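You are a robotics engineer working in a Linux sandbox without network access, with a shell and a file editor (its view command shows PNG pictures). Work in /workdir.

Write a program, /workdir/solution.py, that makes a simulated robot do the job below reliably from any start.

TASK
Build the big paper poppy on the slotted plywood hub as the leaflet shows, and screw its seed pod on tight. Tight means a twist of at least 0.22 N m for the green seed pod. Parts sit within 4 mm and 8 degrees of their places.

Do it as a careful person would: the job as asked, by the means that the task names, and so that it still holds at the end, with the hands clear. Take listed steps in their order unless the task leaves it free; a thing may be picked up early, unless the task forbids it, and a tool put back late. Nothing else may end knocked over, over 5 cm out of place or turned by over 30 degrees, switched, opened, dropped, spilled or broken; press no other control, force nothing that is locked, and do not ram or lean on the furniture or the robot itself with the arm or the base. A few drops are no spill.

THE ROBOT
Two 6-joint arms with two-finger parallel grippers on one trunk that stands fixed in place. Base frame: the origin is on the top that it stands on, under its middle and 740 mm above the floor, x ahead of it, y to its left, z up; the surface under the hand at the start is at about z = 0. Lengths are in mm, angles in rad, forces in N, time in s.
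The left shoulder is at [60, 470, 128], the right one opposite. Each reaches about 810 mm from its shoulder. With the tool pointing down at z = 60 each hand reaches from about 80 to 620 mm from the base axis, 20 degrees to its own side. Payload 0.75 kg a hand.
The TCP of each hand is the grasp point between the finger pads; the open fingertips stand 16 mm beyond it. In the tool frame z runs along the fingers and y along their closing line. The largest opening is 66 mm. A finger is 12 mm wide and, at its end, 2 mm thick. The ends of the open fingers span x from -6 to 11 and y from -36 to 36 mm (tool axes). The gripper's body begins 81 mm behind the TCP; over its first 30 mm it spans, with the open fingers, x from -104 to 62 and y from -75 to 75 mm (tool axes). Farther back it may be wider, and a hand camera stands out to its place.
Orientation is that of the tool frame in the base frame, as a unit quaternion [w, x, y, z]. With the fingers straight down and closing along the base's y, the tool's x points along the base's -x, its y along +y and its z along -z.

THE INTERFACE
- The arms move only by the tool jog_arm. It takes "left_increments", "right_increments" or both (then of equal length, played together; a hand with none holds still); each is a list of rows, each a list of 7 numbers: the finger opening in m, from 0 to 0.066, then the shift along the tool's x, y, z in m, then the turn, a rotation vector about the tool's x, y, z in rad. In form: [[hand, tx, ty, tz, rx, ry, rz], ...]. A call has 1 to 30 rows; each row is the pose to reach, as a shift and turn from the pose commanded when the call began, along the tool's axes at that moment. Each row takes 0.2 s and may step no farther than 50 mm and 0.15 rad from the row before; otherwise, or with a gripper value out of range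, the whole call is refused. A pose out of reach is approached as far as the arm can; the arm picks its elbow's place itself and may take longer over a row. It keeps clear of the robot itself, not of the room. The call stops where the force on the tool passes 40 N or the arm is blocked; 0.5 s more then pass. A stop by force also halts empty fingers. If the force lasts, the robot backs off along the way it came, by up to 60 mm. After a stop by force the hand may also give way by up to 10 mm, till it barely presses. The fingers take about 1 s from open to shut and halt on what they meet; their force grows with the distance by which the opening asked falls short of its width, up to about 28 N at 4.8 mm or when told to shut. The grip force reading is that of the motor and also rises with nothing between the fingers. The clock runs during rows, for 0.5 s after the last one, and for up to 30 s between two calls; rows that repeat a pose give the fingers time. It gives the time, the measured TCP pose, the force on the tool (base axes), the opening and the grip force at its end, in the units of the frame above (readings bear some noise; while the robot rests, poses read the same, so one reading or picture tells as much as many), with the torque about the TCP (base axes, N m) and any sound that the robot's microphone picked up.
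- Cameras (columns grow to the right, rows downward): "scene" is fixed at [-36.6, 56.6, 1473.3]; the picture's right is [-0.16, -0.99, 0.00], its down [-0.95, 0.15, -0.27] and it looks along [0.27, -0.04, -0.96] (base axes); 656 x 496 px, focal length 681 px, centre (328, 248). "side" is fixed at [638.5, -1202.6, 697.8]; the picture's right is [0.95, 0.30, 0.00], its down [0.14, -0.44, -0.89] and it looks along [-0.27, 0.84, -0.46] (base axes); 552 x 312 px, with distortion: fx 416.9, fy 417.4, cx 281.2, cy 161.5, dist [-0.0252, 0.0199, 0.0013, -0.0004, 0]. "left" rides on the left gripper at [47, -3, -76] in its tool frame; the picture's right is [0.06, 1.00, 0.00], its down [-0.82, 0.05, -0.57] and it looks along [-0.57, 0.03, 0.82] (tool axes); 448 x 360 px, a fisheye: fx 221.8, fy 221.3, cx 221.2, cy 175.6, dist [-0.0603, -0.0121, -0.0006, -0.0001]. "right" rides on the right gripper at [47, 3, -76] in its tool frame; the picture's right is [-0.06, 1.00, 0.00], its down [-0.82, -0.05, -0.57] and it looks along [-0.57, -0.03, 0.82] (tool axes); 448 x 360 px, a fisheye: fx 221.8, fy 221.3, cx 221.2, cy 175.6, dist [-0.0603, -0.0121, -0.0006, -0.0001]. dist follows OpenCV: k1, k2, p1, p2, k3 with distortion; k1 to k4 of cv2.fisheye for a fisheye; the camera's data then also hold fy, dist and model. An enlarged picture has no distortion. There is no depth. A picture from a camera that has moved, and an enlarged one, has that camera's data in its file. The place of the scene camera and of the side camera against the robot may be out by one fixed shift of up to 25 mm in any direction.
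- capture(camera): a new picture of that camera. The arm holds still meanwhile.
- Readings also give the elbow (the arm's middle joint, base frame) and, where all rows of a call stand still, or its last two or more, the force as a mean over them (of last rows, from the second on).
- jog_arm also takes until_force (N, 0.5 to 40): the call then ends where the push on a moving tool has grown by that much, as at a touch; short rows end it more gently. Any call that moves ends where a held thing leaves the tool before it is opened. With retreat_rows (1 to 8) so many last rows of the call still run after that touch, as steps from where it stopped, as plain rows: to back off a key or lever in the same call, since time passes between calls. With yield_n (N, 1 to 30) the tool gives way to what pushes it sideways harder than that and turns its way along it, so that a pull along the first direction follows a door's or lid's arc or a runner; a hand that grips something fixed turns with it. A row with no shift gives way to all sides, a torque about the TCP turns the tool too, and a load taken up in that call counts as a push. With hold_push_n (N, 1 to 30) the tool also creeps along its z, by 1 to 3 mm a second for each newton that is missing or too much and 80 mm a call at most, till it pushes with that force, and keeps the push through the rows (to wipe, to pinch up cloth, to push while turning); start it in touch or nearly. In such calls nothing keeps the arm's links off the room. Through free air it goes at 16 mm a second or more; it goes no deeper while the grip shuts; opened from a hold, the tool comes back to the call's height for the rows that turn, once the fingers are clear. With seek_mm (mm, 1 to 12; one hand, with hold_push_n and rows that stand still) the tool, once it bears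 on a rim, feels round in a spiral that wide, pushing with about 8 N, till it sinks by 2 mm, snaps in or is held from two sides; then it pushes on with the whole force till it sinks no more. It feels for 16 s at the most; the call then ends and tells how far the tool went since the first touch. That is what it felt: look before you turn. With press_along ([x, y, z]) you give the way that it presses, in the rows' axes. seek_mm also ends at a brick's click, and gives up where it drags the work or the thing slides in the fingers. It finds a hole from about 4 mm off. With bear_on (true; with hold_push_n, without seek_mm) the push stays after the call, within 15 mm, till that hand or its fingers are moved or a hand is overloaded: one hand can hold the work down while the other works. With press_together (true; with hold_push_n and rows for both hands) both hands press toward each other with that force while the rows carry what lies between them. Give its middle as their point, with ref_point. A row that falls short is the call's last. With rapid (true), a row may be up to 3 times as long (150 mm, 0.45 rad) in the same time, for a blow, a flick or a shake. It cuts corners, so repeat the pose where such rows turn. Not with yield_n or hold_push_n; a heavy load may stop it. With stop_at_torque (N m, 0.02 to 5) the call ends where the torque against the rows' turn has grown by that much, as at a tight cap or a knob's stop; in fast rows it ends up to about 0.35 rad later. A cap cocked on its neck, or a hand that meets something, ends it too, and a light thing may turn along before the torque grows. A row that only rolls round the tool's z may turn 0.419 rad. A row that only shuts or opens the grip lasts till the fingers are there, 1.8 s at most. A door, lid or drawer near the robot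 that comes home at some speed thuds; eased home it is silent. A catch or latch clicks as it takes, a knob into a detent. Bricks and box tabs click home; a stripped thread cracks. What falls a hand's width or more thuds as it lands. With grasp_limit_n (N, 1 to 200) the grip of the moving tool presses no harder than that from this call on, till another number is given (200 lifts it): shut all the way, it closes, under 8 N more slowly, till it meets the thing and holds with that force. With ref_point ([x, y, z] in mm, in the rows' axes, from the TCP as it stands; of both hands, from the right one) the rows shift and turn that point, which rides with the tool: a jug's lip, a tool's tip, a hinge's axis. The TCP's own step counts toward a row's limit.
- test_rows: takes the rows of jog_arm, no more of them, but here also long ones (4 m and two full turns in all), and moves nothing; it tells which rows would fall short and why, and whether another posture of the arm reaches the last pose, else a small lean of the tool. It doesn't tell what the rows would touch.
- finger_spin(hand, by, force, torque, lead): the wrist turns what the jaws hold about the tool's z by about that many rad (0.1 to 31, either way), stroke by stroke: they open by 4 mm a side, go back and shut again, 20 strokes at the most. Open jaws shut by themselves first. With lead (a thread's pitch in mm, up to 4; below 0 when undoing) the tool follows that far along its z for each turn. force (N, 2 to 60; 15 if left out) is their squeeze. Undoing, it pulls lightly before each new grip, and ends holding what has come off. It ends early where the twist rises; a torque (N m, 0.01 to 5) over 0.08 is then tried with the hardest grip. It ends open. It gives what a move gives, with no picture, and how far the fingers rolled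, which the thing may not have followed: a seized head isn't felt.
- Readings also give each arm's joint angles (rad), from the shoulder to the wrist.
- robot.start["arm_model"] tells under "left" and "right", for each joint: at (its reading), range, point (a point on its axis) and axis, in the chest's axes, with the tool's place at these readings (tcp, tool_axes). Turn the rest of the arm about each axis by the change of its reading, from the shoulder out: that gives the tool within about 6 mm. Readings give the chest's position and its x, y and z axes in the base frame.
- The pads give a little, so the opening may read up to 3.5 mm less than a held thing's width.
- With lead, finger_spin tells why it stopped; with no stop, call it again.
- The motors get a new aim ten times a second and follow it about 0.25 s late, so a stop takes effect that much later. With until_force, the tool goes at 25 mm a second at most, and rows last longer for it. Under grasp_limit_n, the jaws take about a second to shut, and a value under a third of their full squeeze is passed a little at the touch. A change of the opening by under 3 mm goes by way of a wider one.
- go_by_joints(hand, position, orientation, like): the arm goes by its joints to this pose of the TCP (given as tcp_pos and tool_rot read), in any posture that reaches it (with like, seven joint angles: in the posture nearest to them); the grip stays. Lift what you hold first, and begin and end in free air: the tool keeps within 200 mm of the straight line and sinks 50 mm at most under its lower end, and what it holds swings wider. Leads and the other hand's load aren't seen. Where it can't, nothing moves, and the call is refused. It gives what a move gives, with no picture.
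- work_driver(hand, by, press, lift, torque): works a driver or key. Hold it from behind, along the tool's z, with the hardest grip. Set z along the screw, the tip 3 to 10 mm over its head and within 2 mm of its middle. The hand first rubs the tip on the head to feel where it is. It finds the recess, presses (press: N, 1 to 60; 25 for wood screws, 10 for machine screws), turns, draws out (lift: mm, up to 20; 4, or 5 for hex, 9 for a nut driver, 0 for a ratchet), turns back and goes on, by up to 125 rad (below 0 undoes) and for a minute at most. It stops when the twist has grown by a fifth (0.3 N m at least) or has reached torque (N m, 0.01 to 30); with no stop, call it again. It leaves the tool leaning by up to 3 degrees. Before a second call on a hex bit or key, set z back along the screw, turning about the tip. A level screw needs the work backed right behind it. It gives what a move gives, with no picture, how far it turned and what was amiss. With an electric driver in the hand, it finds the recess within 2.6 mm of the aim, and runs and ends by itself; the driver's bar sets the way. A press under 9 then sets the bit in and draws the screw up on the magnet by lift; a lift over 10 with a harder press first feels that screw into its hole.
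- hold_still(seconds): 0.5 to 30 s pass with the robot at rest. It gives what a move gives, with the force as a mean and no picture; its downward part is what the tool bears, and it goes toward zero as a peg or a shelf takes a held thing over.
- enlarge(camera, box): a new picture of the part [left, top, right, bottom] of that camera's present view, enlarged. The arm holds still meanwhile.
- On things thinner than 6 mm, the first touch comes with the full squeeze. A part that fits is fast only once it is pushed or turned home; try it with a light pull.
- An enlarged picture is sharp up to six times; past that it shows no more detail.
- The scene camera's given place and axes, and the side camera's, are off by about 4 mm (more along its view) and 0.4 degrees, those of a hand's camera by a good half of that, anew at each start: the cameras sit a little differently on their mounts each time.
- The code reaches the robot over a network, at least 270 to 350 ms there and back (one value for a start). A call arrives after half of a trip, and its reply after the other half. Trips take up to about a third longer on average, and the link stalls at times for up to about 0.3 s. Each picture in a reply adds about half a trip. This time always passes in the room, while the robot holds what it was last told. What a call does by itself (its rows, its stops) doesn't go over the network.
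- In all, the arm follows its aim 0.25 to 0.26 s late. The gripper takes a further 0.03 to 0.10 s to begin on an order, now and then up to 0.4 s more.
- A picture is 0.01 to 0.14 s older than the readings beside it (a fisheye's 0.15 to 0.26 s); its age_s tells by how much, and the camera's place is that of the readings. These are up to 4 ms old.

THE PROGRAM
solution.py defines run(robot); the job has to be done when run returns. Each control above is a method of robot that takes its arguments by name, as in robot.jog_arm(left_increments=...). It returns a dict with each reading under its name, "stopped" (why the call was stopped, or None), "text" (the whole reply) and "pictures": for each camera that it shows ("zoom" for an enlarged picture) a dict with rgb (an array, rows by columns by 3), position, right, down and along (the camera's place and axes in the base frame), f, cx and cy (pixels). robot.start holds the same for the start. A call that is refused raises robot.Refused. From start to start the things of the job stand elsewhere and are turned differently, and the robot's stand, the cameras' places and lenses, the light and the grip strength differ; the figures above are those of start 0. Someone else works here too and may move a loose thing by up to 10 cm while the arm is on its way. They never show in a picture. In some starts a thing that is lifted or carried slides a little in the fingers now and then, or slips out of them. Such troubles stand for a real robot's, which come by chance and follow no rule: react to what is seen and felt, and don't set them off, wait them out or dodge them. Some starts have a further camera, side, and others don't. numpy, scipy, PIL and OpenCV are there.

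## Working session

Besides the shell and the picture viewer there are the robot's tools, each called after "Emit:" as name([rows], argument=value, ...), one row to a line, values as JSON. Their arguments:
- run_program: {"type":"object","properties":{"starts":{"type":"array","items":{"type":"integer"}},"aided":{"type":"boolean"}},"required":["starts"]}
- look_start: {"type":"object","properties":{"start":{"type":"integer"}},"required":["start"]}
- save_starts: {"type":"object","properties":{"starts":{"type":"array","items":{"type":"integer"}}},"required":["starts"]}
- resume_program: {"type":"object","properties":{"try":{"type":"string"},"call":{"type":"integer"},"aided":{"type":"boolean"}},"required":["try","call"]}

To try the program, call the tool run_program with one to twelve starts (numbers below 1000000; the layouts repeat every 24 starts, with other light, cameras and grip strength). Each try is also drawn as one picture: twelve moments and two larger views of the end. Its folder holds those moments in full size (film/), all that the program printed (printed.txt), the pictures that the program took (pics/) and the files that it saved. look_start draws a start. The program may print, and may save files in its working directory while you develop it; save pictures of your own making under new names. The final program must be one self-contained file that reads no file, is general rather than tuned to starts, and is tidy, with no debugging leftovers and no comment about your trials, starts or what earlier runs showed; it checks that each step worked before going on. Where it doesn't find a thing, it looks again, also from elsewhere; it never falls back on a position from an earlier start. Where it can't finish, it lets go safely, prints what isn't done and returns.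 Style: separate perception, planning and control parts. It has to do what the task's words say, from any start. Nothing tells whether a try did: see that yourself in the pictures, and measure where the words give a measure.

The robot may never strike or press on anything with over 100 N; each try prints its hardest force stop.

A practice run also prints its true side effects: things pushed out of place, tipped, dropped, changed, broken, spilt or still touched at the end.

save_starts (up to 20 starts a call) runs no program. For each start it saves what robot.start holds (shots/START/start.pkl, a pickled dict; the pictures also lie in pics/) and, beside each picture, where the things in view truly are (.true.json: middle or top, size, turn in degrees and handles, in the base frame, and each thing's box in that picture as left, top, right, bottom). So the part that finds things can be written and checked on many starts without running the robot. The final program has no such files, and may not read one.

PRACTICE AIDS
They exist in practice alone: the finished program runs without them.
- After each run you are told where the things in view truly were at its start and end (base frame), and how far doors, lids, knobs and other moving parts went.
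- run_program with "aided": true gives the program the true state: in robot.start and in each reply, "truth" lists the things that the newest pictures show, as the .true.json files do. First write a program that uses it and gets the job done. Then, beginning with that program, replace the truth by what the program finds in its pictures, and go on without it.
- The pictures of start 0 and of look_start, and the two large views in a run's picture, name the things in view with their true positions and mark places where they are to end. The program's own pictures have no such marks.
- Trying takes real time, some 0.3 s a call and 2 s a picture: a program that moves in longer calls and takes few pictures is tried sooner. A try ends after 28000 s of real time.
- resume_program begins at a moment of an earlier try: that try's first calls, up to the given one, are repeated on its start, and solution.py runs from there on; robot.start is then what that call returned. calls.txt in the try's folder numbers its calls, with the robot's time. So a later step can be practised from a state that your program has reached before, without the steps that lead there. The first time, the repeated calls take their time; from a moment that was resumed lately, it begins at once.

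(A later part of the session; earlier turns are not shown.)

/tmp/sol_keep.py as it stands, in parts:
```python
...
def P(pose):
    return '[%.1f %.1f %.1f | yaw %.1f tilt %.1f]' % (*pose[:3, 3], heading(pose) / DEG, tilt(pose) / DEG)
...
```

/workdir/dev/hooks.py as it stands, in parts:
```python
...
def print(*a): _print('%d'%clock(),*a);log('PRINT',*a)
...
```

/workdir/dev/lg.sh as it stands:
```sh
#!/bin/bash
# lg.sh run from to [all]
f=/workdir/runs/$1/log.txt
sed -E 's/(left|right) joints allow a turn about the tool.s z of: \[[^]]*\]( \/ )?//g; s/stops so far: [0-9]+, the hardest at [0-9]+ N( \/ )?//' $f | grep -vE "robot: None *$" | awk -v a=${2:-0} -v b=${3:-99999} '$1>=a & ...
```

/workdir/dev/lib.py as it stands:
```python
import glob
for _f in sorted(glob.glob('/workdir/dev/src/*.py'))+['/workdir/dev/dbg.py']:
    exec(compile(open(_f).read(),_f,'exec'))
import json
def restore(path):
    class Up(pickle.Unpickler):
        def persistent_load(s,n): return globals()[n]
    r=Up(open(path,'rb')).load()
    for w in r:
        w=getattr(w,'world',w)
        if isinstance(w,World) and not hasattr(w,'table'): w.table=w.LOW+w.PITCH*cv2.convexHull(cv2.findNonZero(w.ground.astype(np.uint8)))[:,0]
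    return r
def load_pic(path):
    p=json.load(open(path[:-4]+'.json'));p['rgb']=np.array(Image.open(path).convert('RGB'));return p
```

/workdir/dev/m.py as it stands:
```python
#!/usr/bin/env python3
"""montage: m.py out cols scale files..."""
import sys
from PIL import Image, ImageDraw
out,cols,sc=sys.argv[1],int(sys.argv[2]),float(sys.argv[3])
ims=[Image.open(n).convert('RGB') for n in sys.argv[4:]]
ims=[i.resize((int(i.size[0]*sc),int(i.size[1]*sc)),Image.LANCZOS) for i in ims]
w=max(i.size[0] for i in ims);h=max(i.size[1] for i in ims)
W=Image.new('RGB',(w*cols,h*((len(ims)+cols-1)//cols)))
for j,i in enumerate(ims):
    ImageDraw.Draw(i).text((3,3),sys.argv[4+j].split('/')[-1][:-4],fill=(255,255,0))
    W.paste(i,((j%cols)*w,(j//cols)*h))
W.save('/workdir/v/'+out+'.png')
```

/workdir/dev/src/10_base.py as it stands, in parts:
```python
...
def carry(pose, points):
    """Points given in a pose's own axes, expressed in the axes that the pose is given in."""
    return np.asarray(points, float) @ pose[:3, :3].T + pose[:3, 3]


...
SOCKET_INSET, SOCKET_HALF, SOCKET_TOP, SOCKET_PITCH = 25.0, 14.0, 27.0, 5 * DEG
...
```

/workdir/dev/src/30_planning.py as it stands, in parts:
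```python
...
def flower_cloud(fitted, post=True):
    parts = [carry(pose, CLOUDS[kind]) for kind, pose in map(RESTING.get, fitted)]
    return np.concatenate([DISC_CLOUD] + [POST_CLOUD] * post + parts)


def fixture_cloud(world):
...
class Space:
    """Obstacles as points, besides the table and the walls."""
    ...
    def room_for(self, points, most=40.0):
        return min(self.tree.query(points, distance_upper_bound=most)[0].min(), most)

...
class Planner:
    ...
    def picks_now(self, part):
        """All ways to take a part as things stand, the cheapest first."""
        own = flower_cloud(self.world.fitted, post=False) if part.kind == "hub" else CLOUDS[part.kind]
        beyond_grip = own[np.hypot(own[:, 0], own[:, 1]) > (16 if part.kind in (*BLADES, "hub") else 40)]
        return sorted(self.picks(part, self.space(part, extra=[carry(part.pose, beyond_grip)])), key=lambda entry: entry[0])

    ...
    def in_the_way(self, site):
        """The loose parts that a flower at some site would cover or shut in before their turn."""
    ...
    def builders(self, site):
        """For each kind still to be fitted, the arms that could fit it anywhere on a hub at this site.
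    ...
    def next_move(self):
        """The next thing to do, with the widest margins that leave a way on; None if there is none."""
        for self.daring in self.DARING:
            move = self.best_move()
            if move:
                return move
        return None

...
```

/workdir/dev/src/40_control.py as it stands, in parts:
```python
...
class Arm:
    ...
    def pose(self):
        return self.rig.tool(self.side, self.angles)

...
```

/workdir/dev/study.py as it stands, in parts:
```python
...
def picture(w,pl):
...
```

```bash
cd /workdir/dev; R=../runs/040_start49; python3 m.py a 3 0.55 $R/f096* $R/f097* $R/f099* $R/f111* $R/f113* $R/f115*; ./lg.sh 040_start49 590 680 | cut -c1-150; sed -n 1,140p src/20_vision.py
```

```text
 591 PRINT Setback: the seed pod has moved.
 593 STEP call 281 fitted ['0', '2', '4', '6']
 600 SURVEY 12 missing [] hub [314.2 -10.5 0.0 | yaw -34.7 tilt 0.0]
 600 PLAN right small [183.7 -243.0 3.9 | yaw -42.0 tilt 41.0]->None [56.2 203.8 3.9 | yaw -60.0 tilt 41.0] cost 0.7 lean 12
 621   inspected [184.4 -239.3 3.0 | yaw -42.1 tilt 35.2] T[184.9 -239.8 2.9 | yaw -43.0 tilt 35.0]
 621 PLAN right small [184.4 -239.3 3.0 | yaw -42.1 tilt 35.2]->None [56.2 203.8 3.9 | yaw -60.0 tilt 41.0] cost 0.7 lean 12
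 645   close_in [0.5, 0.4, -0.0]
 647   sink [ 199.9 -255.8   34.8] [1.2 0.1 2.5]
 648   gap 15.20 32.80
 653   grip True (-0.1 -1.9 -0.3 deg, 1.95 0.45 -1.28 mm) T[52.4 203.0 26.2 | yaw -60.0 tilt 40.0] [52.3 202.4 26.6 | yaw -60.7 tilt 38.3]
 653   onward (None, array([ 56., 204.])) grip (-0.1 -1.9 -0.3 deg, 1.95 0.45 -1.28 mm)
 658   close_in [-0.0, -2.3, -1.3]
 660   sink [ 68.8 180.7  36.3] [-0.1  1.1  0.8]
 660   let go  [-0.1  1.1  0.8]
 663 STEP call 302 fitted ['0', '2', '4', '6']
 678 SURVEY 13 missing [] hub [314.2 -10.5 0.0 | yaw -34.7 tilt 0.0]
 678 PLAN right pod [175.8 -94.1 0.0 | yaw 0.0 tilt 0.0]->None [289.7 -580.9 0.0 | yaw 0.0 tilt 0.0] cost 2.8 lean 30

# ======================================================================================
# Perception: pictures, outlines of the parts, finding them, and the rig's calibration
# ======================================================================================

def camera_pose(picture):
    left, _, right = np.linalg.svd(np.c_[picture["right"], picture["down"], picture["along"]])
    return frame(left @ right, picture["position"])


class View:
    """A picture with the best estimate of its camera's pose; a hand's also has the arm's angles and tool."""

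    def __init__(self, picture, pose, gains, angles=None, tool=None):
        self.rgb = cv2.GaussianBlur(np.asarray(picture["rgb"], np.float32), (0, 0), 0.6) * gains
        self.size = np.array(self.rgb.shape[1::-1])
        self.focal = np.array([picture["f"], picture.get("fy", picture["f"])], float)
        self.centre = np.array([picture["cx"], picture["cy"]], float) - 0.5
        self.fisheye = np.array(picture["dist"], float) if picture.get("model") == "fisheye" else None
        self.pose, self.angles, self.tool, self.glare = pose, angles, tool, 248 * gains[0]
        self.covered = np.full(self.rgb.shape[:2], self.fisheye is not None, np.uint8)
        cv2.circle(self.covered, tuple(map(int, self.centre)), int(0.98 * self.focal[0]), 0, -1)

    def project(self, points):
        local = (np.asarray(points, float) - self.pose[:3, 3]) @ self.pose[:3, :3]
        if self.fisheye is None:
            return self.centre + self.focal * local[..., :2] / np.maximum(local[..., 2:], 1.0)
        radius = np.maximum(np.linalg.norm(local[..., :2], axis=-1, keepdims=True), 1e-9)
        angle = np.minimum(np.arctan2(radius, local[..., 2:]), 1.6)
        bent = angle * (1 + sum(k * angle ** (2 * n + 2) for n, k in enumerate(self.fisheye)))
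        return self.centre + self.focal * local[..., :2] * bent / radius

    def scale(self, point):
        """Pixels per mm at a point."""
        return self.focal[0] / np.linalg.norm(point - self.pose[:3, 3])

    def colours(self, pixels, image=None):
        pixels = np.asarray(pixels, np.float32)
        return cv2.remap(self.rgb if image is None else image, pixels[..., 0], pixels[..., 1],
                         cv2.INTER_LINEAR, borderMode=cv2.BORDER_REPLICATE)

    def shows(self, pixels, covered=None):
        inside = ((pixels >= 2) & (pixels <= self.size - 3)).all(-1)
        at = np.clip(np.rint(pixels), 0, self.size - 1).astype(int)
        return inside & ((self.covered if covered is None else covered)[at[..., 1], at[..., 0]] == 0)

    def paint(self, mask, points, convex=True, grow=0):
        """Fill the projected outline of some points into a mask."""
        pixels = np.clip(np.rint(self.project(points)), -8000, 8000).astype(np.int32)
        polygon = cv2.convexHull(pixels) if convex else pixels
        cv2.fillPoly(mask, [polygon], 1)
        if grow >= 1:
            cv2.polylines(mask, [polygon], True, 1, int(2 * grow) + 1)
        return mask

    def cover(self, points, convex=True, margin=1.0):
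        """Note that something stands in the way here."""
        self.paint(self.covered, points, convex, margin * self.scale(np.mean(points, 0)))


# An outline is a set of marks on a part's edges. Each has a place, the edge's direction, a direction
# into the part, the feature that is higher inside than outside, and how exactly the shape is known.
Marks = namedtuple("Marks", "points along inward feature spread")
Fit = namedtuple("Fit", "pose share count firmness")
DARK, RED, WOOD, LIGHT, GREEN = range(5)


def features(rgb):
    red, green, blue = rgb[..., 0], rgb[..., 1], rgb[..., 2]
    return np.stack([-np.maximum(red, green), red - green, red - blue, (red + green + blue) / 3,
                     np.clip(np.minimum(green - blue, 1.5 * green - 1.25 * red), 0, None)], -1)


def marks(points, along, inward, feature, spread, keep=slice(None)):
    count = len(points)
    whole = (points, np.broadcast_to(along, (count, 3)), np.broadcast_to(inward, (count, 3)),
             np.broadcast_to(feature, count), np.broadcast_to(spread, count))
    return Marks(*(column[keep] for column in whole))


def joined(parts):
    return Marks(*(np.concatenate(column) for column in zip(*parts)))


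def placed(pose, mark):
    return mark._replace(points=carry(pose, mark.points), along=mark.along @ pose[:3, :3].T, inward=mark.inward @ pose[:3, :3].T)


def circle_marks(radius, height, feature, spread, count=48, hole=False, keep=None):
    points = circle(radius, height, count)
    outward = circle(1.0, 0.0, count)
    return marks(points, np.cross(UP, outward), outward if hole else -outward, feature, spread,
                 slice(None) if keep is None else keep(points, outward))


def inside_polygon(points, polygon):
    a, b = polygon[:, None], np.roll(polygon, 1, 0)[:, None]
    spans = (a[..., 1] > points[:, 1]) != (b[..., 1] > points[:, 1])
    crossing = a[..., 0] + (points[:, 1] - a[..., 1]) * (b[..., 0] - a[..., 0]) / (b[..., 1] - a[..., 1] + 1e-12)
    return (spans & (points[:, 0] < crossing)).sum(0) % 2 == 1


def seen_from(eye, points):
    """Points as an eye sees them that looks at the frame's origin."""
    ahead = unit(-eye)
    right = unit(np.cross(ahead, (0.13, 0.99, 0.05) if abs(ahead[1]) < 0.8 else (0.99, 0.13, 0.05)))
    rays = points - eye
    return np.c_[rays @ right, rays @ np.cross(ahead, right)] / np.maximum(rays @ ahead, 1.0)[:, None]


def peg_marks(eye):
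    """The silhouette of the peg, a box with rounded edges."""
    middle, half = np.array([0, 0, PEG_HEIGHT / 2]), np.r_[PEG_HALF, PEG_HEIGHT / 2] - PEG_BEVEL
    axes, parts = np.eye(3), []
    for run, one, two in ((0, 1, 2), (1, 0, 2), (2, 0, 1)):
        for first, second in ((1, 1), (1, -1), (-1, 1), (-1, -1)):
            foot = middle + first * half[one] * axes[one] + second * half[two] * axes[two]
            if (first * (eye - foot)[one] > 0) != (second * (eye - foot)[two] > 0):
                outward = unit(np.cross(axes[run], eye - foot))
                outward *= np.sign(outward @ (first * axes[one] + second * axes[two]))
                steps = np.linspace(-0.88, 0.88, int(half[run] * 1.2)) * half[run]
                parts.append(marks(foot + PEG_BEVEL * outward + np.outer(steps, axes[run]),
                                   axes[run], -outward, DARK, 0.08))
    return joined(parts)


def petal_outline(kind):
    blade = BLADES[kind]
    along = np.r_[np.linspace(0.05, 0.19, 6), np.linspace(0.32, 0.97, 18)]
    edge, run = blade.side(along), unit(blade.side(along, 1))
    inward = unit((blade.spine(along) - edge) * (1.6, 1, 1.6))
    sides = [marks(edge * flip, run * flip, inward * flip, np.where(along < 0.25, DARK, RED), 0.45)
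             for flip in ((1, 1, 1), (1, -1, 1))]
    across = np.linspace(0.03, 0.97, 24)
    rim = marks(blade.rim(across), unit(blade.rim(across, 1)), unit(blade.root - blade.rim(across)), RED, 2.0)
    paper = joined(sides + [rim])

    def outline(eye):
        peg = peg_marks(eye)
        corners = cv2.convexHull(seen_from(eye, PEG_CORNERS * (1.2, 1.15, 1)).astype(np.float32))[:, 0]
```

View /workdir/v/a.png

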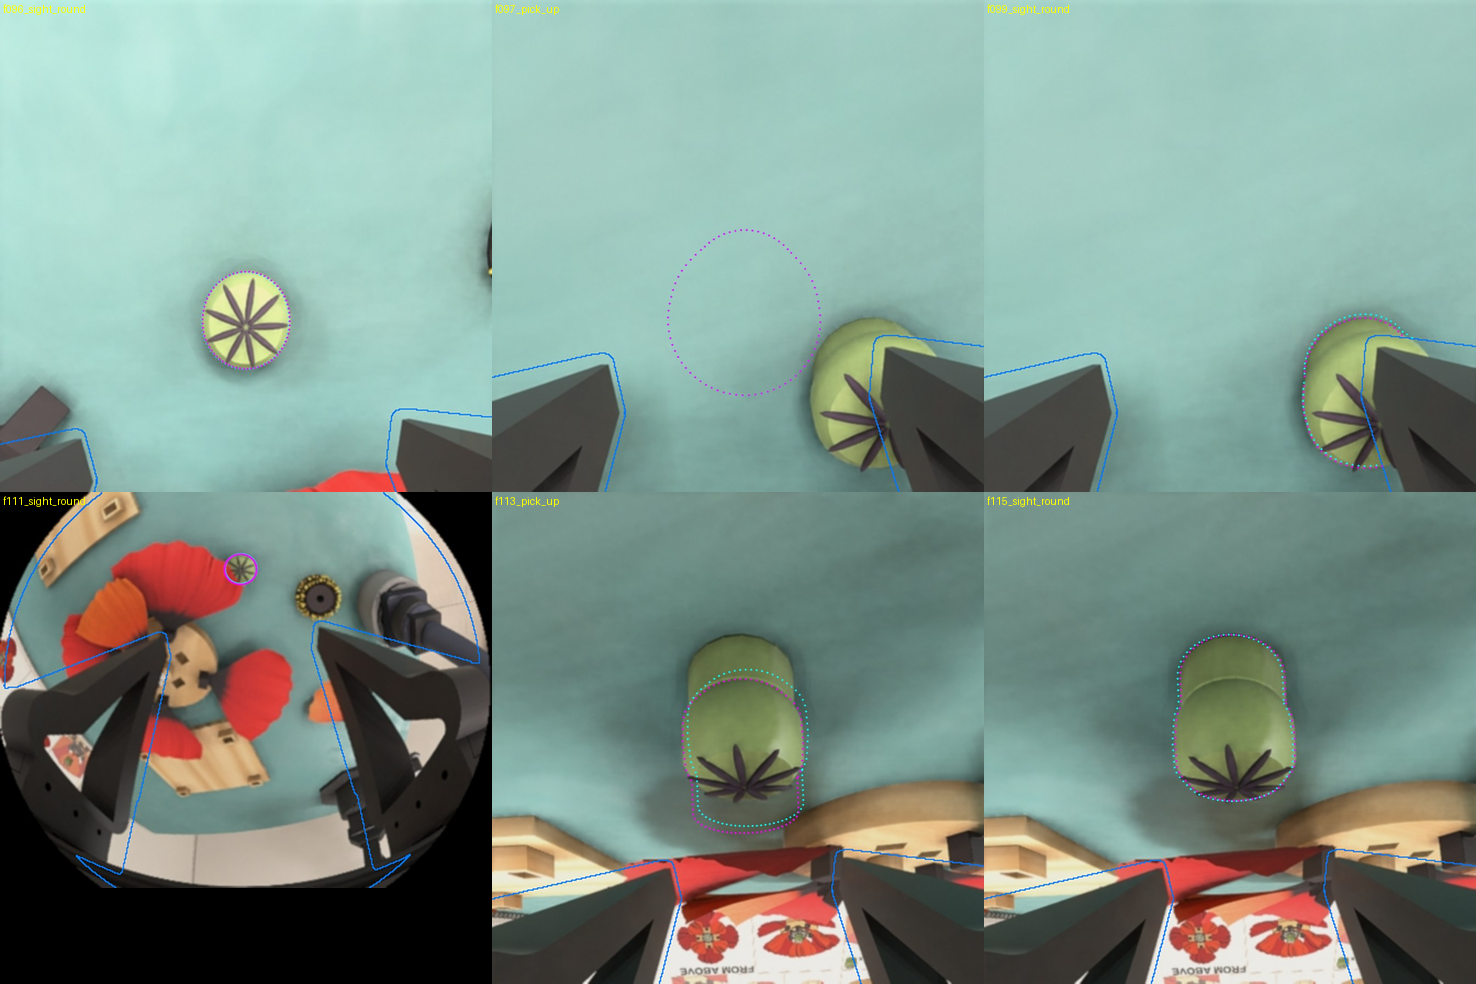

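```bash
cd /workdir/dev; cat > /tmp/a.py <<'E'
exec(open('/workdir/dev/study.py').read().split("if __name__")[0])
ims=[]
for n in (317,345,367,410,432,558):
    b,start=restore('/workdir/runs/040_start49/state%04d.pkl'%n);pl=b.planner;w=b.world
    for k in b.rig.arms.values(): k.refused=[]
    t0=time.time();m=pl.next_move()
    print(n,'t%.0f'%(time.time()-t0),P(w.hub.pose),'->',P(pl.site),m.part.kind,pl.daring,dict(pl.shifts))
    fx=Space(fixture_cloud(w));up=Space(fx.points[fx.points[:,2]>SOCKET_TOP+2]);whole=flower_cloud(range(8))[::3]
    for nm,s in (('now',w.hub.pose),('site',pl.site)):
        print('   ',nm,'room %.0f %.0f'%(2.5*fx.room_for(carry(s,whole)),up.room_for(carry(s,whole),45)),pl.builders(s),[(p.kind,p.pose[:2,3].round(),len(pl.picks_now(p))) for p in pl.in_the_way(s)])
    ims.append(picture(w,pl))
Image.fromarray(np.vstack([np.hstack(ims[:3]),np.hstack(ims[3:])])).save('/workdir/v/a.png')
E
python3 /tmp/a.py
```

```text
317 t44 [314.2 -10.5 0.0 | yaw -34.7 tilt 0.0] -> [140.0 -198.0 0.0 | yaw -34.7 tilt 0.0] ring 0.0 {'small': 2, 'hub': 1}
    now room 66 45 {'pod': ['left', 'right'], 'small': ['left', 'right'], 'ring': ['left', 'right']} [('small', array([417., -79.]), 0), ('pod', array([179., -95.]), 4)]
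    site room 33 34 {'pod': ['right'], 'small': ['right'], 'ring': ['right']} [('ring', array([ 98., -30.]), 37), ('pod', array([179., -95.]), 4)]
345 t48 [314.2 -10.5 0.0 | yaw -34.7 tilt 0.0] -> [140.0 198.0 0.0 | yaw 10.3 tilt 0.0] hub 0.0 {'small': 3, 'hub': 1}
    now room 66 45 {'pod': ['left', 'right'], 'small': ['left', 'right'], 'ring': ['left', 'right']} [('small', array([417., -79.]), 0), ('pod', array([179., -95.]), 0)]
    site room 45 45 {'pod': ['left'], 'small': ['left'], 'ring': ['left']} []
367 t2 [140.0 198.0 0.0 | yaw 10.3 tilt 0.0] -> [140.0 198.0 0.0 | yaw 10.3 tilt 0.0] small 0.0 {'small': 3, 'hub': 2}
    now room 45 45 {'pod': ['left'], 'small': ['left'], 'ring': ['left']} []
    site room 45 45 {'pod': ['left'], 'small': ['left'], 'ring': ['left']} []
410 t8 [367.4 -47.1 0.0 | yaw -4.7 tilt 0.0] -> [253.7 -9.4 0.0 | yaw 10.3 tilt 0.0] hub 0.0 {'small': 3, 'hub': 3, 'ring': 1}
    now room 75 45 {'pod': ['right'], 'small': ['right'], 'ring': ['right']} [('small', array([482., -69.]), 0)]
    site room 38 41 {'pod': ['left', 'right'], 'small': ['left', 'right'], 'ring': ['left', 'right']} [('pod', array([179., -95.]), 56)]
432 t8 [253.7 -9.4 0.0 | yaw 10.3 tilt 0.0] -> [348.4 9.4 0.0 | yaw -19.7 tilt 0.0] small 0.0 {'small': 3, 'hub': 4, 'ring': 1}
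    now room 38 41 {'pod': ['left', 'right'], 'small': ['left', 'right'], 'ring': ['left', 'right']} [('pod', array([179., -95.]), 0)]
    site room 45 45 {'pod': ['left', 'right'], 'small': ['left', 'right'], 'ring': ['left', 'right']} [('small', array([498., -73.]), 7)]
558 t7 [254.5 10.4 0.6 | yaw 10.0 tilt 0.0] -> [254.5 10.4 0.6 | yaw 10.0 tilt 0.0] small 0.0 {'small': 3, 'hub': 7, 'ring': 1}
    now room 31 39 {'pod': ['left', 'right'], 'small': ['left', 'right'], 'ring': ['left', 'right']} [('pod', array([179., -95.]), 6), ('small', array([395.,  16.]), 0)]
    site room 31 39 {'pod': ['left', 'right'], 'small': ['left', 'right'], 'ring': ['left', 'right']} [('pod', array([179., -95.]), 6), ('small', array([395.,  16.]), 0)]
```

View /workdir/v/a.png

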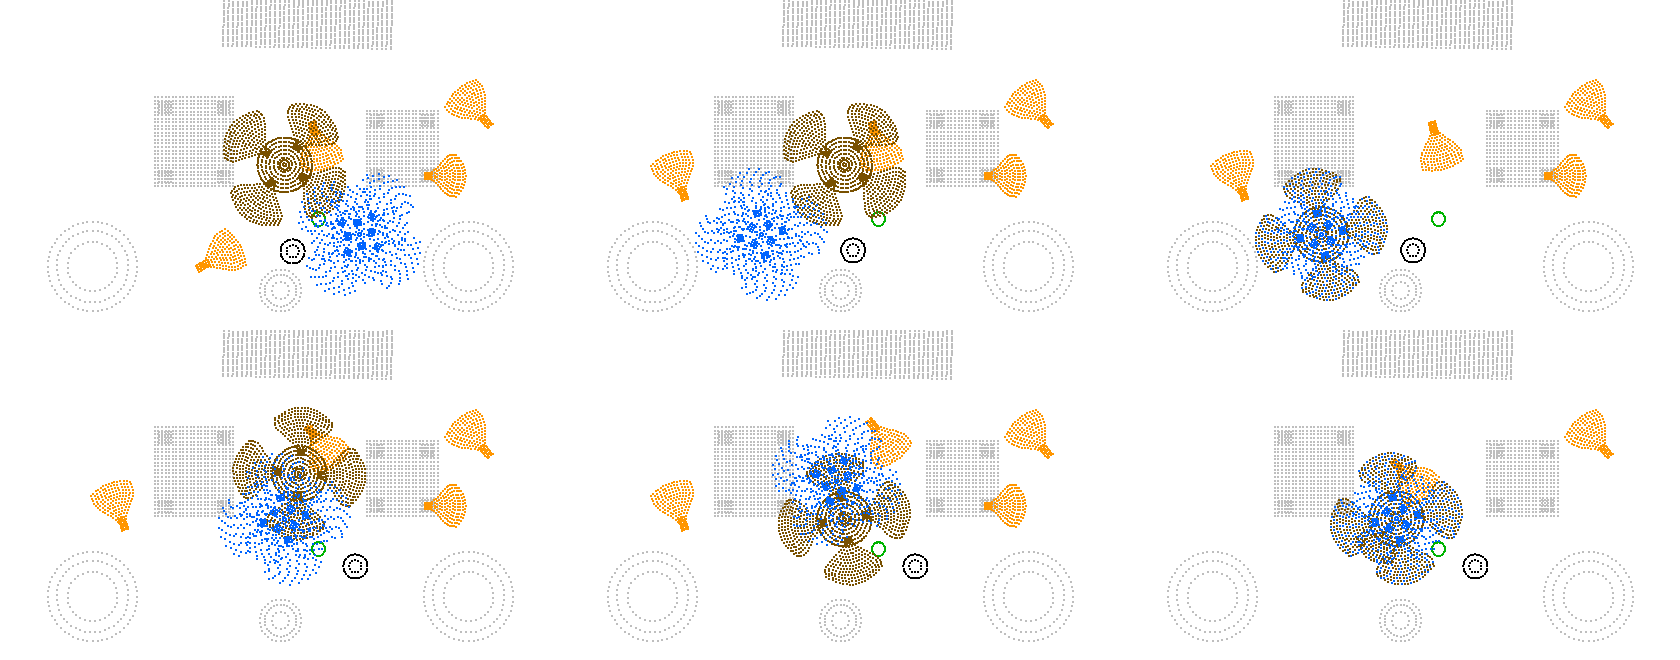

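```bash
cd /workdir/dev; sed -n 140,310p src/20_vision.py
```

```text
        corners = cv2.convexHull(seen_from(eye, PEG_CORNERS * (1.2, 1.15, 1)).astype(np.float32))[:, 0]
        clear_peg = ~inside_polygon(seen_from(eye, peg.points - peg.inward), seen_from(eye, blade.border))
        clear_paper = ~inside_polygon(seen_from(eye, paper.points), corners)
        return joined([marks(*peg, clear_peg), marks(*paper, clear_paper)])
    return outline


def slot_marks(slot):
    steps, parts = np.linspace(-0.8, 0.8, 7), []
    for run, across in ((0, 1), (1, 0)):
        for sign in (1, -1):
            points = np.full((len(steps), 3), HUB_TOP - SLOT_FLOOR)
            points[:, run], points[:, across] = steps * SLOT_HALF[run], sign * SLOT_HALF[across]
            parts.append(marks(carry(slot, points), slot[:3, run], -sign * slot[:3, across], DARK, 0.06))
    return joined(parts)


def silhouette(eye, profile, count=72):
    """Evenly spaced points on the outer edge of a convex round body, given by its radii at some heights."""
    points = np.concatenate([circle(radius, height, count) for radius, height in profile])
    flat = seen_from(eye, points)
    hull = cv2.convexHull(flat.astype(np.float32) * 1000, returnPoints=False)[:, 0]
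    loop = np.r_[hull, hull[0]]
    way = np.r_[0, np.linalg.norm(np.diff(flat[loop], axis=0), axis=1).cumsum()]
    return np.transpose([np.interp(np.arange(count) / count * way[-1], way, column) for column in points[loop].T])


def unhidden(eye, mark, fitted, own=None):
    """The marks, in the hub's frame, that neither the hub's post nor what is fitted to it stands in front of."""
    bodies = [(drum(BOSS_RADIUS, HUB_TOP, BOSS_TOP), True), (drum(STUD_RADIUS, BOSS_TOP, STUD_TOP, 12), True)] * (own not in ("ring", "pod", "post"))
    for place in set(fitted) - {own}:
        kind, pose = RESTING[place]
        if kind in BLADES and own not in ("ring", "pod", "post"):
            bodies += [(carry(pose, PEG_CORNERS.clip((-9, -9, HUB_TOP - SLOT_FLOOR), 99)), True)]
            bodies += [(carry(pose, BLADES[kind].border * (1, 1.08, 1)), False)] * (kind == "small" or own not in SLOTS_FOR["small"])
        elif kind not in BLADES and own != "pod" and (kind, own) != ("ring", "post"):
            bodies += [(carry(pose, drum(RING_RADIUS + 2, 0, RING_TOP) if kind == "ring" else drum(POD_RADIUS, 0, POD_TOP)), True)]
    beside, hidden = seen_from(eye, mark.points - 0.7 * mark.inward), np.zeros(len(mark.points), bool)
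    for points, convex in bodies:
        polygon = seen_from(eye, points)
        hidden |= inside_polygon(beside, cv2.convexHull(polygon.astype(np.float32))[:, 0] if convex else polygon)
    return marks(*mark, ~hidden)


def flower_outline(fitted):
    """The hub's slots and rim, and the pegs that stand in it."""
    slots = joined([slot_marks(slot) for slot in SLOTS])

    def outline(eye):
        def faces_eye(points, outward):
            return ((eye - points) * outward).sum(1) > 0
        rim = [circle_marks(HUB_RADIUS, HUB_TOP, WOOD, 0.25, 90, keep=lambda *ring: ~faces_eye(*ring)),
               circle_marks(HUB_RADIUS, 0.2, WOOD, 0.4, 90, keep=faces_eye)]
        parts = [unhidden(eye, joined([slots] + rim), fitted)]
        for slot in set(fitted) & set(range(8)):
            petal = fitted_outline(slot, fitted)(carry(inverse(RESTING[slot][1]), eye))
            peg = marks(*petal._replace(spread=petal.spread + 0.35), np.abs(petal.points[:, :2]).max(1) < PEG_HALF[1] + 0.1)
            parts.append(placed(RESTING[slot][1], peg))
        return joined(parts)
    return outline


def resting_outline(kind, pose):
    """What shows of a part at rest in some pose: an upright petal has its foot in a socket or a slot."""
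    def outline(eye):
        mark = OUTLINES[kind](eye)
        return marks(*mark, mark.points[:, 2] > HUB_TOP - SLOT_FLOOR + 1) if stands(kind, pose) else mark
    return outline


def fitted_outline(place, fitted):
    """What shows of a part in its place on the flower, in the part's own frame."""
    kind, pose = RESTING[place]

    def outline(eye):
        mark = placed(pose, resting_outline(kind, pose)(eye))
        return placed(inverse(pose), unhidden(carry(pose, eye), mark, fitted, place))
    return outline


def ring_outline(eye):
    if eye[2] < 0:
        return joined([circle_marks(RING_HOLE, 0.0, LIGHT, 0.1, 32, hole=True), circle_marks(RING_RADIUS, 0.0, DARK, 0.4, 120)])

    def near_side(points, outward):
        return (unit((eye - points) * (1, 1, 0)) * outward).sum(1) * np.linalg.norm(eye[:2]) > 0.2 * eye[2]
    return joined([circle_marks(RING_HOLE, RING_TOP, LIGHT, 0.1, 32, hole=True),
                   circle_marks(RING_CORE, RING_TOP, LIGHT, 0.15, 64),
                   circle_marks(RING_RADIUS, 0.0, DARK, 0.2, 90, keep=near_side)])


def pod_outline(eye):
    collar, body = silhouette(eye, POD_PROFILE[:2]), silhouette(eye, POD_PROFILE[2:])
    return joined([marks(edge, unit(np.roll(edge, -1, 0) - np.roll(edge, 1, 0)), unit(edge.mean(0) - edge), GREEN, 0.25,
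                         ~inside_polygon(seen_from(eye, edge), seen_from(eye, other)))
                   for edge, other in ((collar, body), (body, collar))])


def fingertip_outline(opening):
    front, back, outer, inner = np.array([(8.4, 0, 16), (-1.9, 0, 16), (12.0, 10, -4), (-8.7, 1.8, -4)]) + (0, opening / 2, 0)
    parts = [marks((first + np.outer(np.linspace(0.12, 0.9, count), last - first)) * flip,
                   unit(last - first) * flip, np.multiply(inward, flip), DARK, 0.15)
             for first, last, count, inward in ((front, outer, 12, (-1, 0, -0.3)), (front, back, 4, (0, 1, -0.3)),
                                                (back, inner, 12, (0, 1, 0)))
             for flip in ((1, 1, 1), (1, -1, 1))]
    return lambda eye: joined(parts)


OUTLINES = {"large": petal_outline("large"), "small": petal_outline("small"), "ring": ring_outline, "pod": pod_outline}


def edges_near(view, pose, outline, reach):
    """Look along each mark's normal, up to reach mm either way, for the edge that belongs to it.

    Gives, for the marks in view, the edge's offset and the mark's spread in pixels, whether an edge
    was found at all, and how the offset changes with a nudge of the pose.
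    """
    every = outline(carry(inverse(pose), view.pose[:3, 3]))
    mark = marks(*every, view.shows(view.project(carry(pose, every.points))))
    if len(mark.points) < 8:
        return None
    places = carry(pose, mark.points)
    pixels = view.project(places)
    slopes = np.stack([view.project(places + 0.1 * pose[:3, axis]) - pixels for axis in range(3)], -1) * 10
    along = unit(np.einsum("nij,nj->ni", slopes, mark.along))
    normal = along[:, ::-1] * (1, -1)
    normal *= np.where(np.einsum("ni,nij,nj->n", normal, slopes, mark.inward) > 0, -1, 1)[:, None]
    pull = np.einsum("ni,nij->nj", normal, slopes)
    scale = np.linalg.norm(pull, axis=1)
    spread = np.hypot(0.3, mark.spread * scale)
    step = np.maximum(np.maximum(reach * scale, 2.2 * spread), 3.0) / 12
    width = np.maximum(step, 0.8)
    offsets = np.arange(-12, 13) * step[:, None]
    drop = 0
    for aside in (-1.0, 0.0, 1.0):
        line = (pixels + aside * width[:, None] * along)[:, None] + offsets[..., None] * normal[:, None]
        gap = (width[:, None] * normal)[:, None]
        change = features(view.colours(line - gap)) - features(view.colours(line + gap))
        drop = drop + np.take_along_axis(change, mark.feature[:, None, None], 2)[..., 0] / 3
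    best = (drop * np.exp(-0.5 * (np.arange(-12, 13) / 11) ** 2))[:, 1:-1].argmax(1) + 1
    rows = np.arange(len(best))
    before, peak, after = drop[rows, best - 1], drop[rows, best], drop[rows, best + 1]
    fine = np.clip(0.5 * (after - before) / np.maximum(2 * peak - before - after, 1e-3), -1, 1)
    found = peak > np.where(mark.feature == LIGHT, 3.0, 7.0)
    return (best - 12 + fine) * step, spread, found, np.c_[np.cross(mark.points, pull), pull], scale


def align(view, outline, pose, doubt, reaches, anchor=None):
    """Pull an outline onto a picture's edges.

    doubt gives how far the true pose may lie from anchor: three turns and three shifts in the part's
    own axes, or the matrix that weighs them.
    """
    anchor = pose if anchor is None else anchor
    prior = np.diag(1 / np.square(doubt)) if np.ndim(doubt) == 1 else doubt
    for reach in reaches:
        edges = edges_near(view, pose, outline, reach)
        if edges is None:
            return Fit(pose, 0.0, 0, prior)
        offset, spread, found, rates, scale = edges
        loose = np.hypot(spread, max(reach - reaches[-1], 0) * scale / 3)
        drift, step = difference(anchor, pose), np.zeros(6)
        for softness in (3.0, 2.0, 1.5, 1.5):
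            weight = found / (1 + ((offset - rates @ step) / (softness * loose)) ** 2) ** 2 / loose ** 2
            firmness = rates.T @ (rates * weight[:, None]) + prior
            step = np.linalg.solve(firmness, rates.T @ (weight * offset) - prior @ drift)
        pose = pose @ nudge(step)
    agrees = found & (np.abs(offset - rates @ step) < 2.2 * spread)
    return Fit(pose, float(agrees.mean()), int(agrees.sum()), firmness)
```

```bash
cd /workdir/dev; sed -n 95,272p src/10_base.py
```

```text
def tilt(pose):
    return float(np.arccos(np.clip(pose[2, 2], -1, 1)))


def wrap(angle, period=2 * np.pi):
    return (angle + period / 2) % period - period / 2


def unit(vectors):
    return vectors / np.maximum(np.linalg.norm(vectors, axis=-1, keepdims=True), 1e-9)


def circle(radius, height, count=24):
    angles = np.arange(count) * 2 * np.pi / count
    return np.c_[radius * np.cos(angles), radius * np.sin(angles), np.full(count, float(height))]


def drum(radius, low, high, count=24):
    return np.r_[circle(radius, low, count), circle(radius, high, count)]


def rectangle(half_x, half_y, height=0.0):
    return np.array([(half_x, half_y, height), (-half_x, half_y, height),
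                     (-half_x, -half_y, height), (half_x, -half_y, height)])


def block(low, high, pitch=1e9):
    """A grid of points that fills a box, its corners included."""
    axes = [np.linspace(a, b, int((b - a) / pitch) + 2) if b > a else [a] for a, b in zip(low, high)]
    return np.stack(np.meshgrid(*axes, indexing="ij"), -1).reshape(-1, 3).astype(float)


DOWN = rot_y(np.pi)  # the tool's axes with the fingers straight down

# The hub's frame lies in the middle of its underside, with x toward an outer slot.
HUB_RADIUS, HUB_TOP, FLOWER_RADIUS = 68.0, 20.0, 166.0
BOSS_RADIUS, BOSS_TOP = 12.0, 38.0
STUD_RADIUS, STUD_TOP = 4.0, 60.0
SLOT_HALF, SLOT_FLOOR, SLOT_PITCH = np.array([6.3, 8.3]), 4.0, 3.7 * DEG
SLOTS = [frame(rot_z(k * np.pi / 4)) @ shift(x=28.0 if k % 2 else 52.0, z=SLOT_FLOOR) for k in range(8)]
SLOTS_FOR = {"large": (0, 2, 4, 6), "small": (1, 3, 5, 7)}

# A petal's frame lies in the middle of its peg's foot, with x toward the blade.
PEG_HALF, PEG_HEIGHT, PEG_BEVEL = np.array([6.0, 8.0]), 33.0, 0.7
PEG_CORNERS = block((*-PEG_HALF, 0), (*PEG_HALF, PEG_HEIGHT))

# The ring's and the pod's frames lie in the middle of their undersides.
RING_RADIUS, RING_PLATE = 29.0, 3.0
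RING_CORE, RING_TOP, RING_HOLE = 17.3, 12.0, 4.6
POD_RADIUS, POD_TOP, POD_TRAVEL, THREAD_PITCH = 17.0, 30.0, 8.3, 1.25
POD_PROFILE = ((14.9, 0.0), (14.9, 12.0), (15.4, 11.0), (16.4, 13.0), (17.0, 19.0), (16.7, 25.0), (14.0, 28.2))

# A petal board's frame lies in the middle of its underside; it has a socket at each corner.
BOARD_HALVES, BOARD_TOP = ((111.0, 98.0), (94.0, 89.0)), 12.0
SOCKET_INSET, SOCKET_HALF, SOCKET_TOP, SOCKET_PITCH = 25.0, 14.0, 27.0, 5 * DEG

# The leaflet's frame lies in the middle of its lower edge, with x toward its back.
LEAFLET_HALF, LEAFLET_HEIGHT, LEAFLET_LEAN = 210.0, 265.0, 27 * DEG
POLE_RADIUS, POLE_FOOT, ARM_FOOT = 22.0, 52.0, 112.0


class Blade:
    """A petal's paper blade, given by its side edge (root to corner) and half of its far rim."""

    def __init__(self, side, rim, rest_pitch, flipped_pitch):
        side, rim, mirror = np.array(side), np.array(rim), np.array([1, -1, 1])
        self.side = CubicSpline(np.linspace(0, 1, len(side)), side)
        across = np.r_[side[-1:], rim, rim[-2::-1] * mirror, side[-1:] * mirror]
        self.rim = CubicSpline(np.linspace(0, 1, len(across)), across)
        self.root, self.tip = side[0] * (1, 0, 1), rim[-1]
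        self.rest_pitch, self.flipped_pitch = rest_pitch, flipped_pitch
        self.border = self.contour(0.0)
        self.coloured = self.contour(0.27)
        self.middle = self.coloured.mean(0)

    def contour(self, start):
        """The closed edge of the blade from a share of its length outward."""
        side = self.side(np.linspace(start, 1, 12))
        return np.r_[side, self.rim(np.linspace(0, 1, 12))[1:-1], side[::-1] * (1, -1, 1)]

    def spine(self, along):
        return self.root + np.multiply.outer(along, self.tip - self.root)

    def surface(self):
        rows = []
        for along in np.linspace(0.04, 1, 14):
            edge, middle = self.side(along), self.spine(along)
            across = np.linspace(-1, 1, int(edge[1] / 4) + 2)
            rows.append(middle + np.c_[across ** 2, across, across ** 2] * (edge - middle))
        return np.concatenate(rows)

    def lying(self, yaw, flipped=False):
        """The pose of a petal that lies on the table with its peg at the origin."""
        turn = rot_z(yaw + np.pi) @ rot_y(-self.flipped_pitch) if flipped else rot_z(yaw) @ rot_y(self.rest_pitch)
        return frame(turn, (0, 0, -(PEG_CORNERS @ turn[2]).min()))

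    def laid(self, pose, flipped=False):
        """The lying pose that covers the same ground as some other pose."""
        middle = carry(pose, self.middle)
        lying = self.lying(bearing(middle - pose[:3, 3]), flipped)
        return shift(*(middle - carry(lying, self.middle))[:2]) @ lying


BLADES = {
    "large": Blade([(6.0, 8.1, 19.0), (16.3, 16.9, 23.9), (25.2, 28.1, 27.7), (33.5, 39.5, 31.1),
                    (41.5, 50.6, 34.8), (49.7, 60.8, 38.7), (58.9, 68.9, 43.2), (68.7, 71.0, 48.7),
                    (77.8, 70.9, 55.6)],
                   [(95.1, 51.1, 50.7), (107.1, 27.5, 45.7), (110.7, 0.0, 45.1)], 22 * DEG, 164 * DEG),
    "small": Blade([(6.0, 8.3, 19.3), (13.8, 13.7, 27.7), (21.5, 21.8, 35.1), (28.6, 30.2, 41.9),
                    (35.1, 38.6, 49.3), (42.0, 45.9, 57.0), (48.9, 50.8, 65.9), (56.2, 51.7, 76.2),
                    (63.8, 52.0, 86.6)],
                   [(78.2, 36.8, 82.1), (86.2, 18.9, 78.6), (88.6, 0.0, 77.0)], 41 * DEG, 141 * DEG),
}


def stands(kind, pose):
    """Whether this is a petal that stands with its peg in a socket or a slot."""
    return kind in BLADES and tilt(pose) < 9 * DEG and pose[2, 3] < SOCKET_TOP - 8


def rest_pitch(kind):
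    return BLADES[kind].rest_pitch if kind in BLADES else 0.0


def askew(kind, pose):
    """The angle by which a part is tipped from the way up in which it usually lies."""
    return tilt(pose @ frame(rot_y(-rest_pitch(kind))))


def overturned(kind, pose):
    return askew(kind, pose) > 70 * DEG


@dataclass(eq=False)
class Part:
    """A thing of the job: a "large" or "small" petal, the "ring", the "pod" or the "hub"."""
    kind: str
    pose: np.ndarray


@dataclass(eq=False)
class Board:
    pose: np.ndarray
    half: tuple

    def sockets(self):
        return carry(self.pose, rectangle(*np.subtract(self.half, SOCKET_INSET), BOARD_TOP))


# The assembly: the kind and pose of what belongs in each place on the hub, in the leaflet's order.
PLACES = {**{slot: (kind, SLOTS[slot]) for kind, slots in SLOTS_FOR.items() for slot in slots},
          "ring": ("ring", shift(z=BOSS_TOP)), "pod": ("pod", shift(z=BOSS_TOP + RING_TOP))}
# A petal goes in upright, and leans outward in its slot once it is let go.
RESTING = {place: (kind, pose @ frame(rot_y(SLOT_PITCH * (kind in BLADES)))) for place, (kind, pose) in PLACES.items()}

FINGER_TIP, PAD_X, WIDE_OPEN = 16.0, 3.0, 66.0
HAND_BOXES = np.array([((-24, -76, -100), (24, 76, -70)),      # the rail
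                       ((20, -12, -96), (63, 12, -72)),        # the fisheye camera
                       ((-45, -30, -230), (30, 30, -100)),     # the wrist
                       ((-114, -28, -142), (-45, 28, -94))],   # the camera behind the hand
                      float)


def finger_hull(opening, sign):
    """The corners of one finger, in the tool's axes."""
    sections = ((FINGER_TIP, -2.0, 8.4, 0.0, 2.0), (-42.0, -24.0, 24.0, 5.0, 29.0), (-72.0, -24.0, 24.0, 5.0, 29.0))
    return np.array([(x, sign * (opening / 2 + y), z) for z, x0, x1, y0, y1 in sections
                     for x in (x0, x1) for y in (y0, y1)])


class Kinematics:
    """One arm: waist, shoulder, elbow and a three-axis wrist. Angles are signed as on the right arm."""

    def __init__(self, model, chest):
        points = np.array(model["point"])
        self.shoulder = points[1] + chest
```

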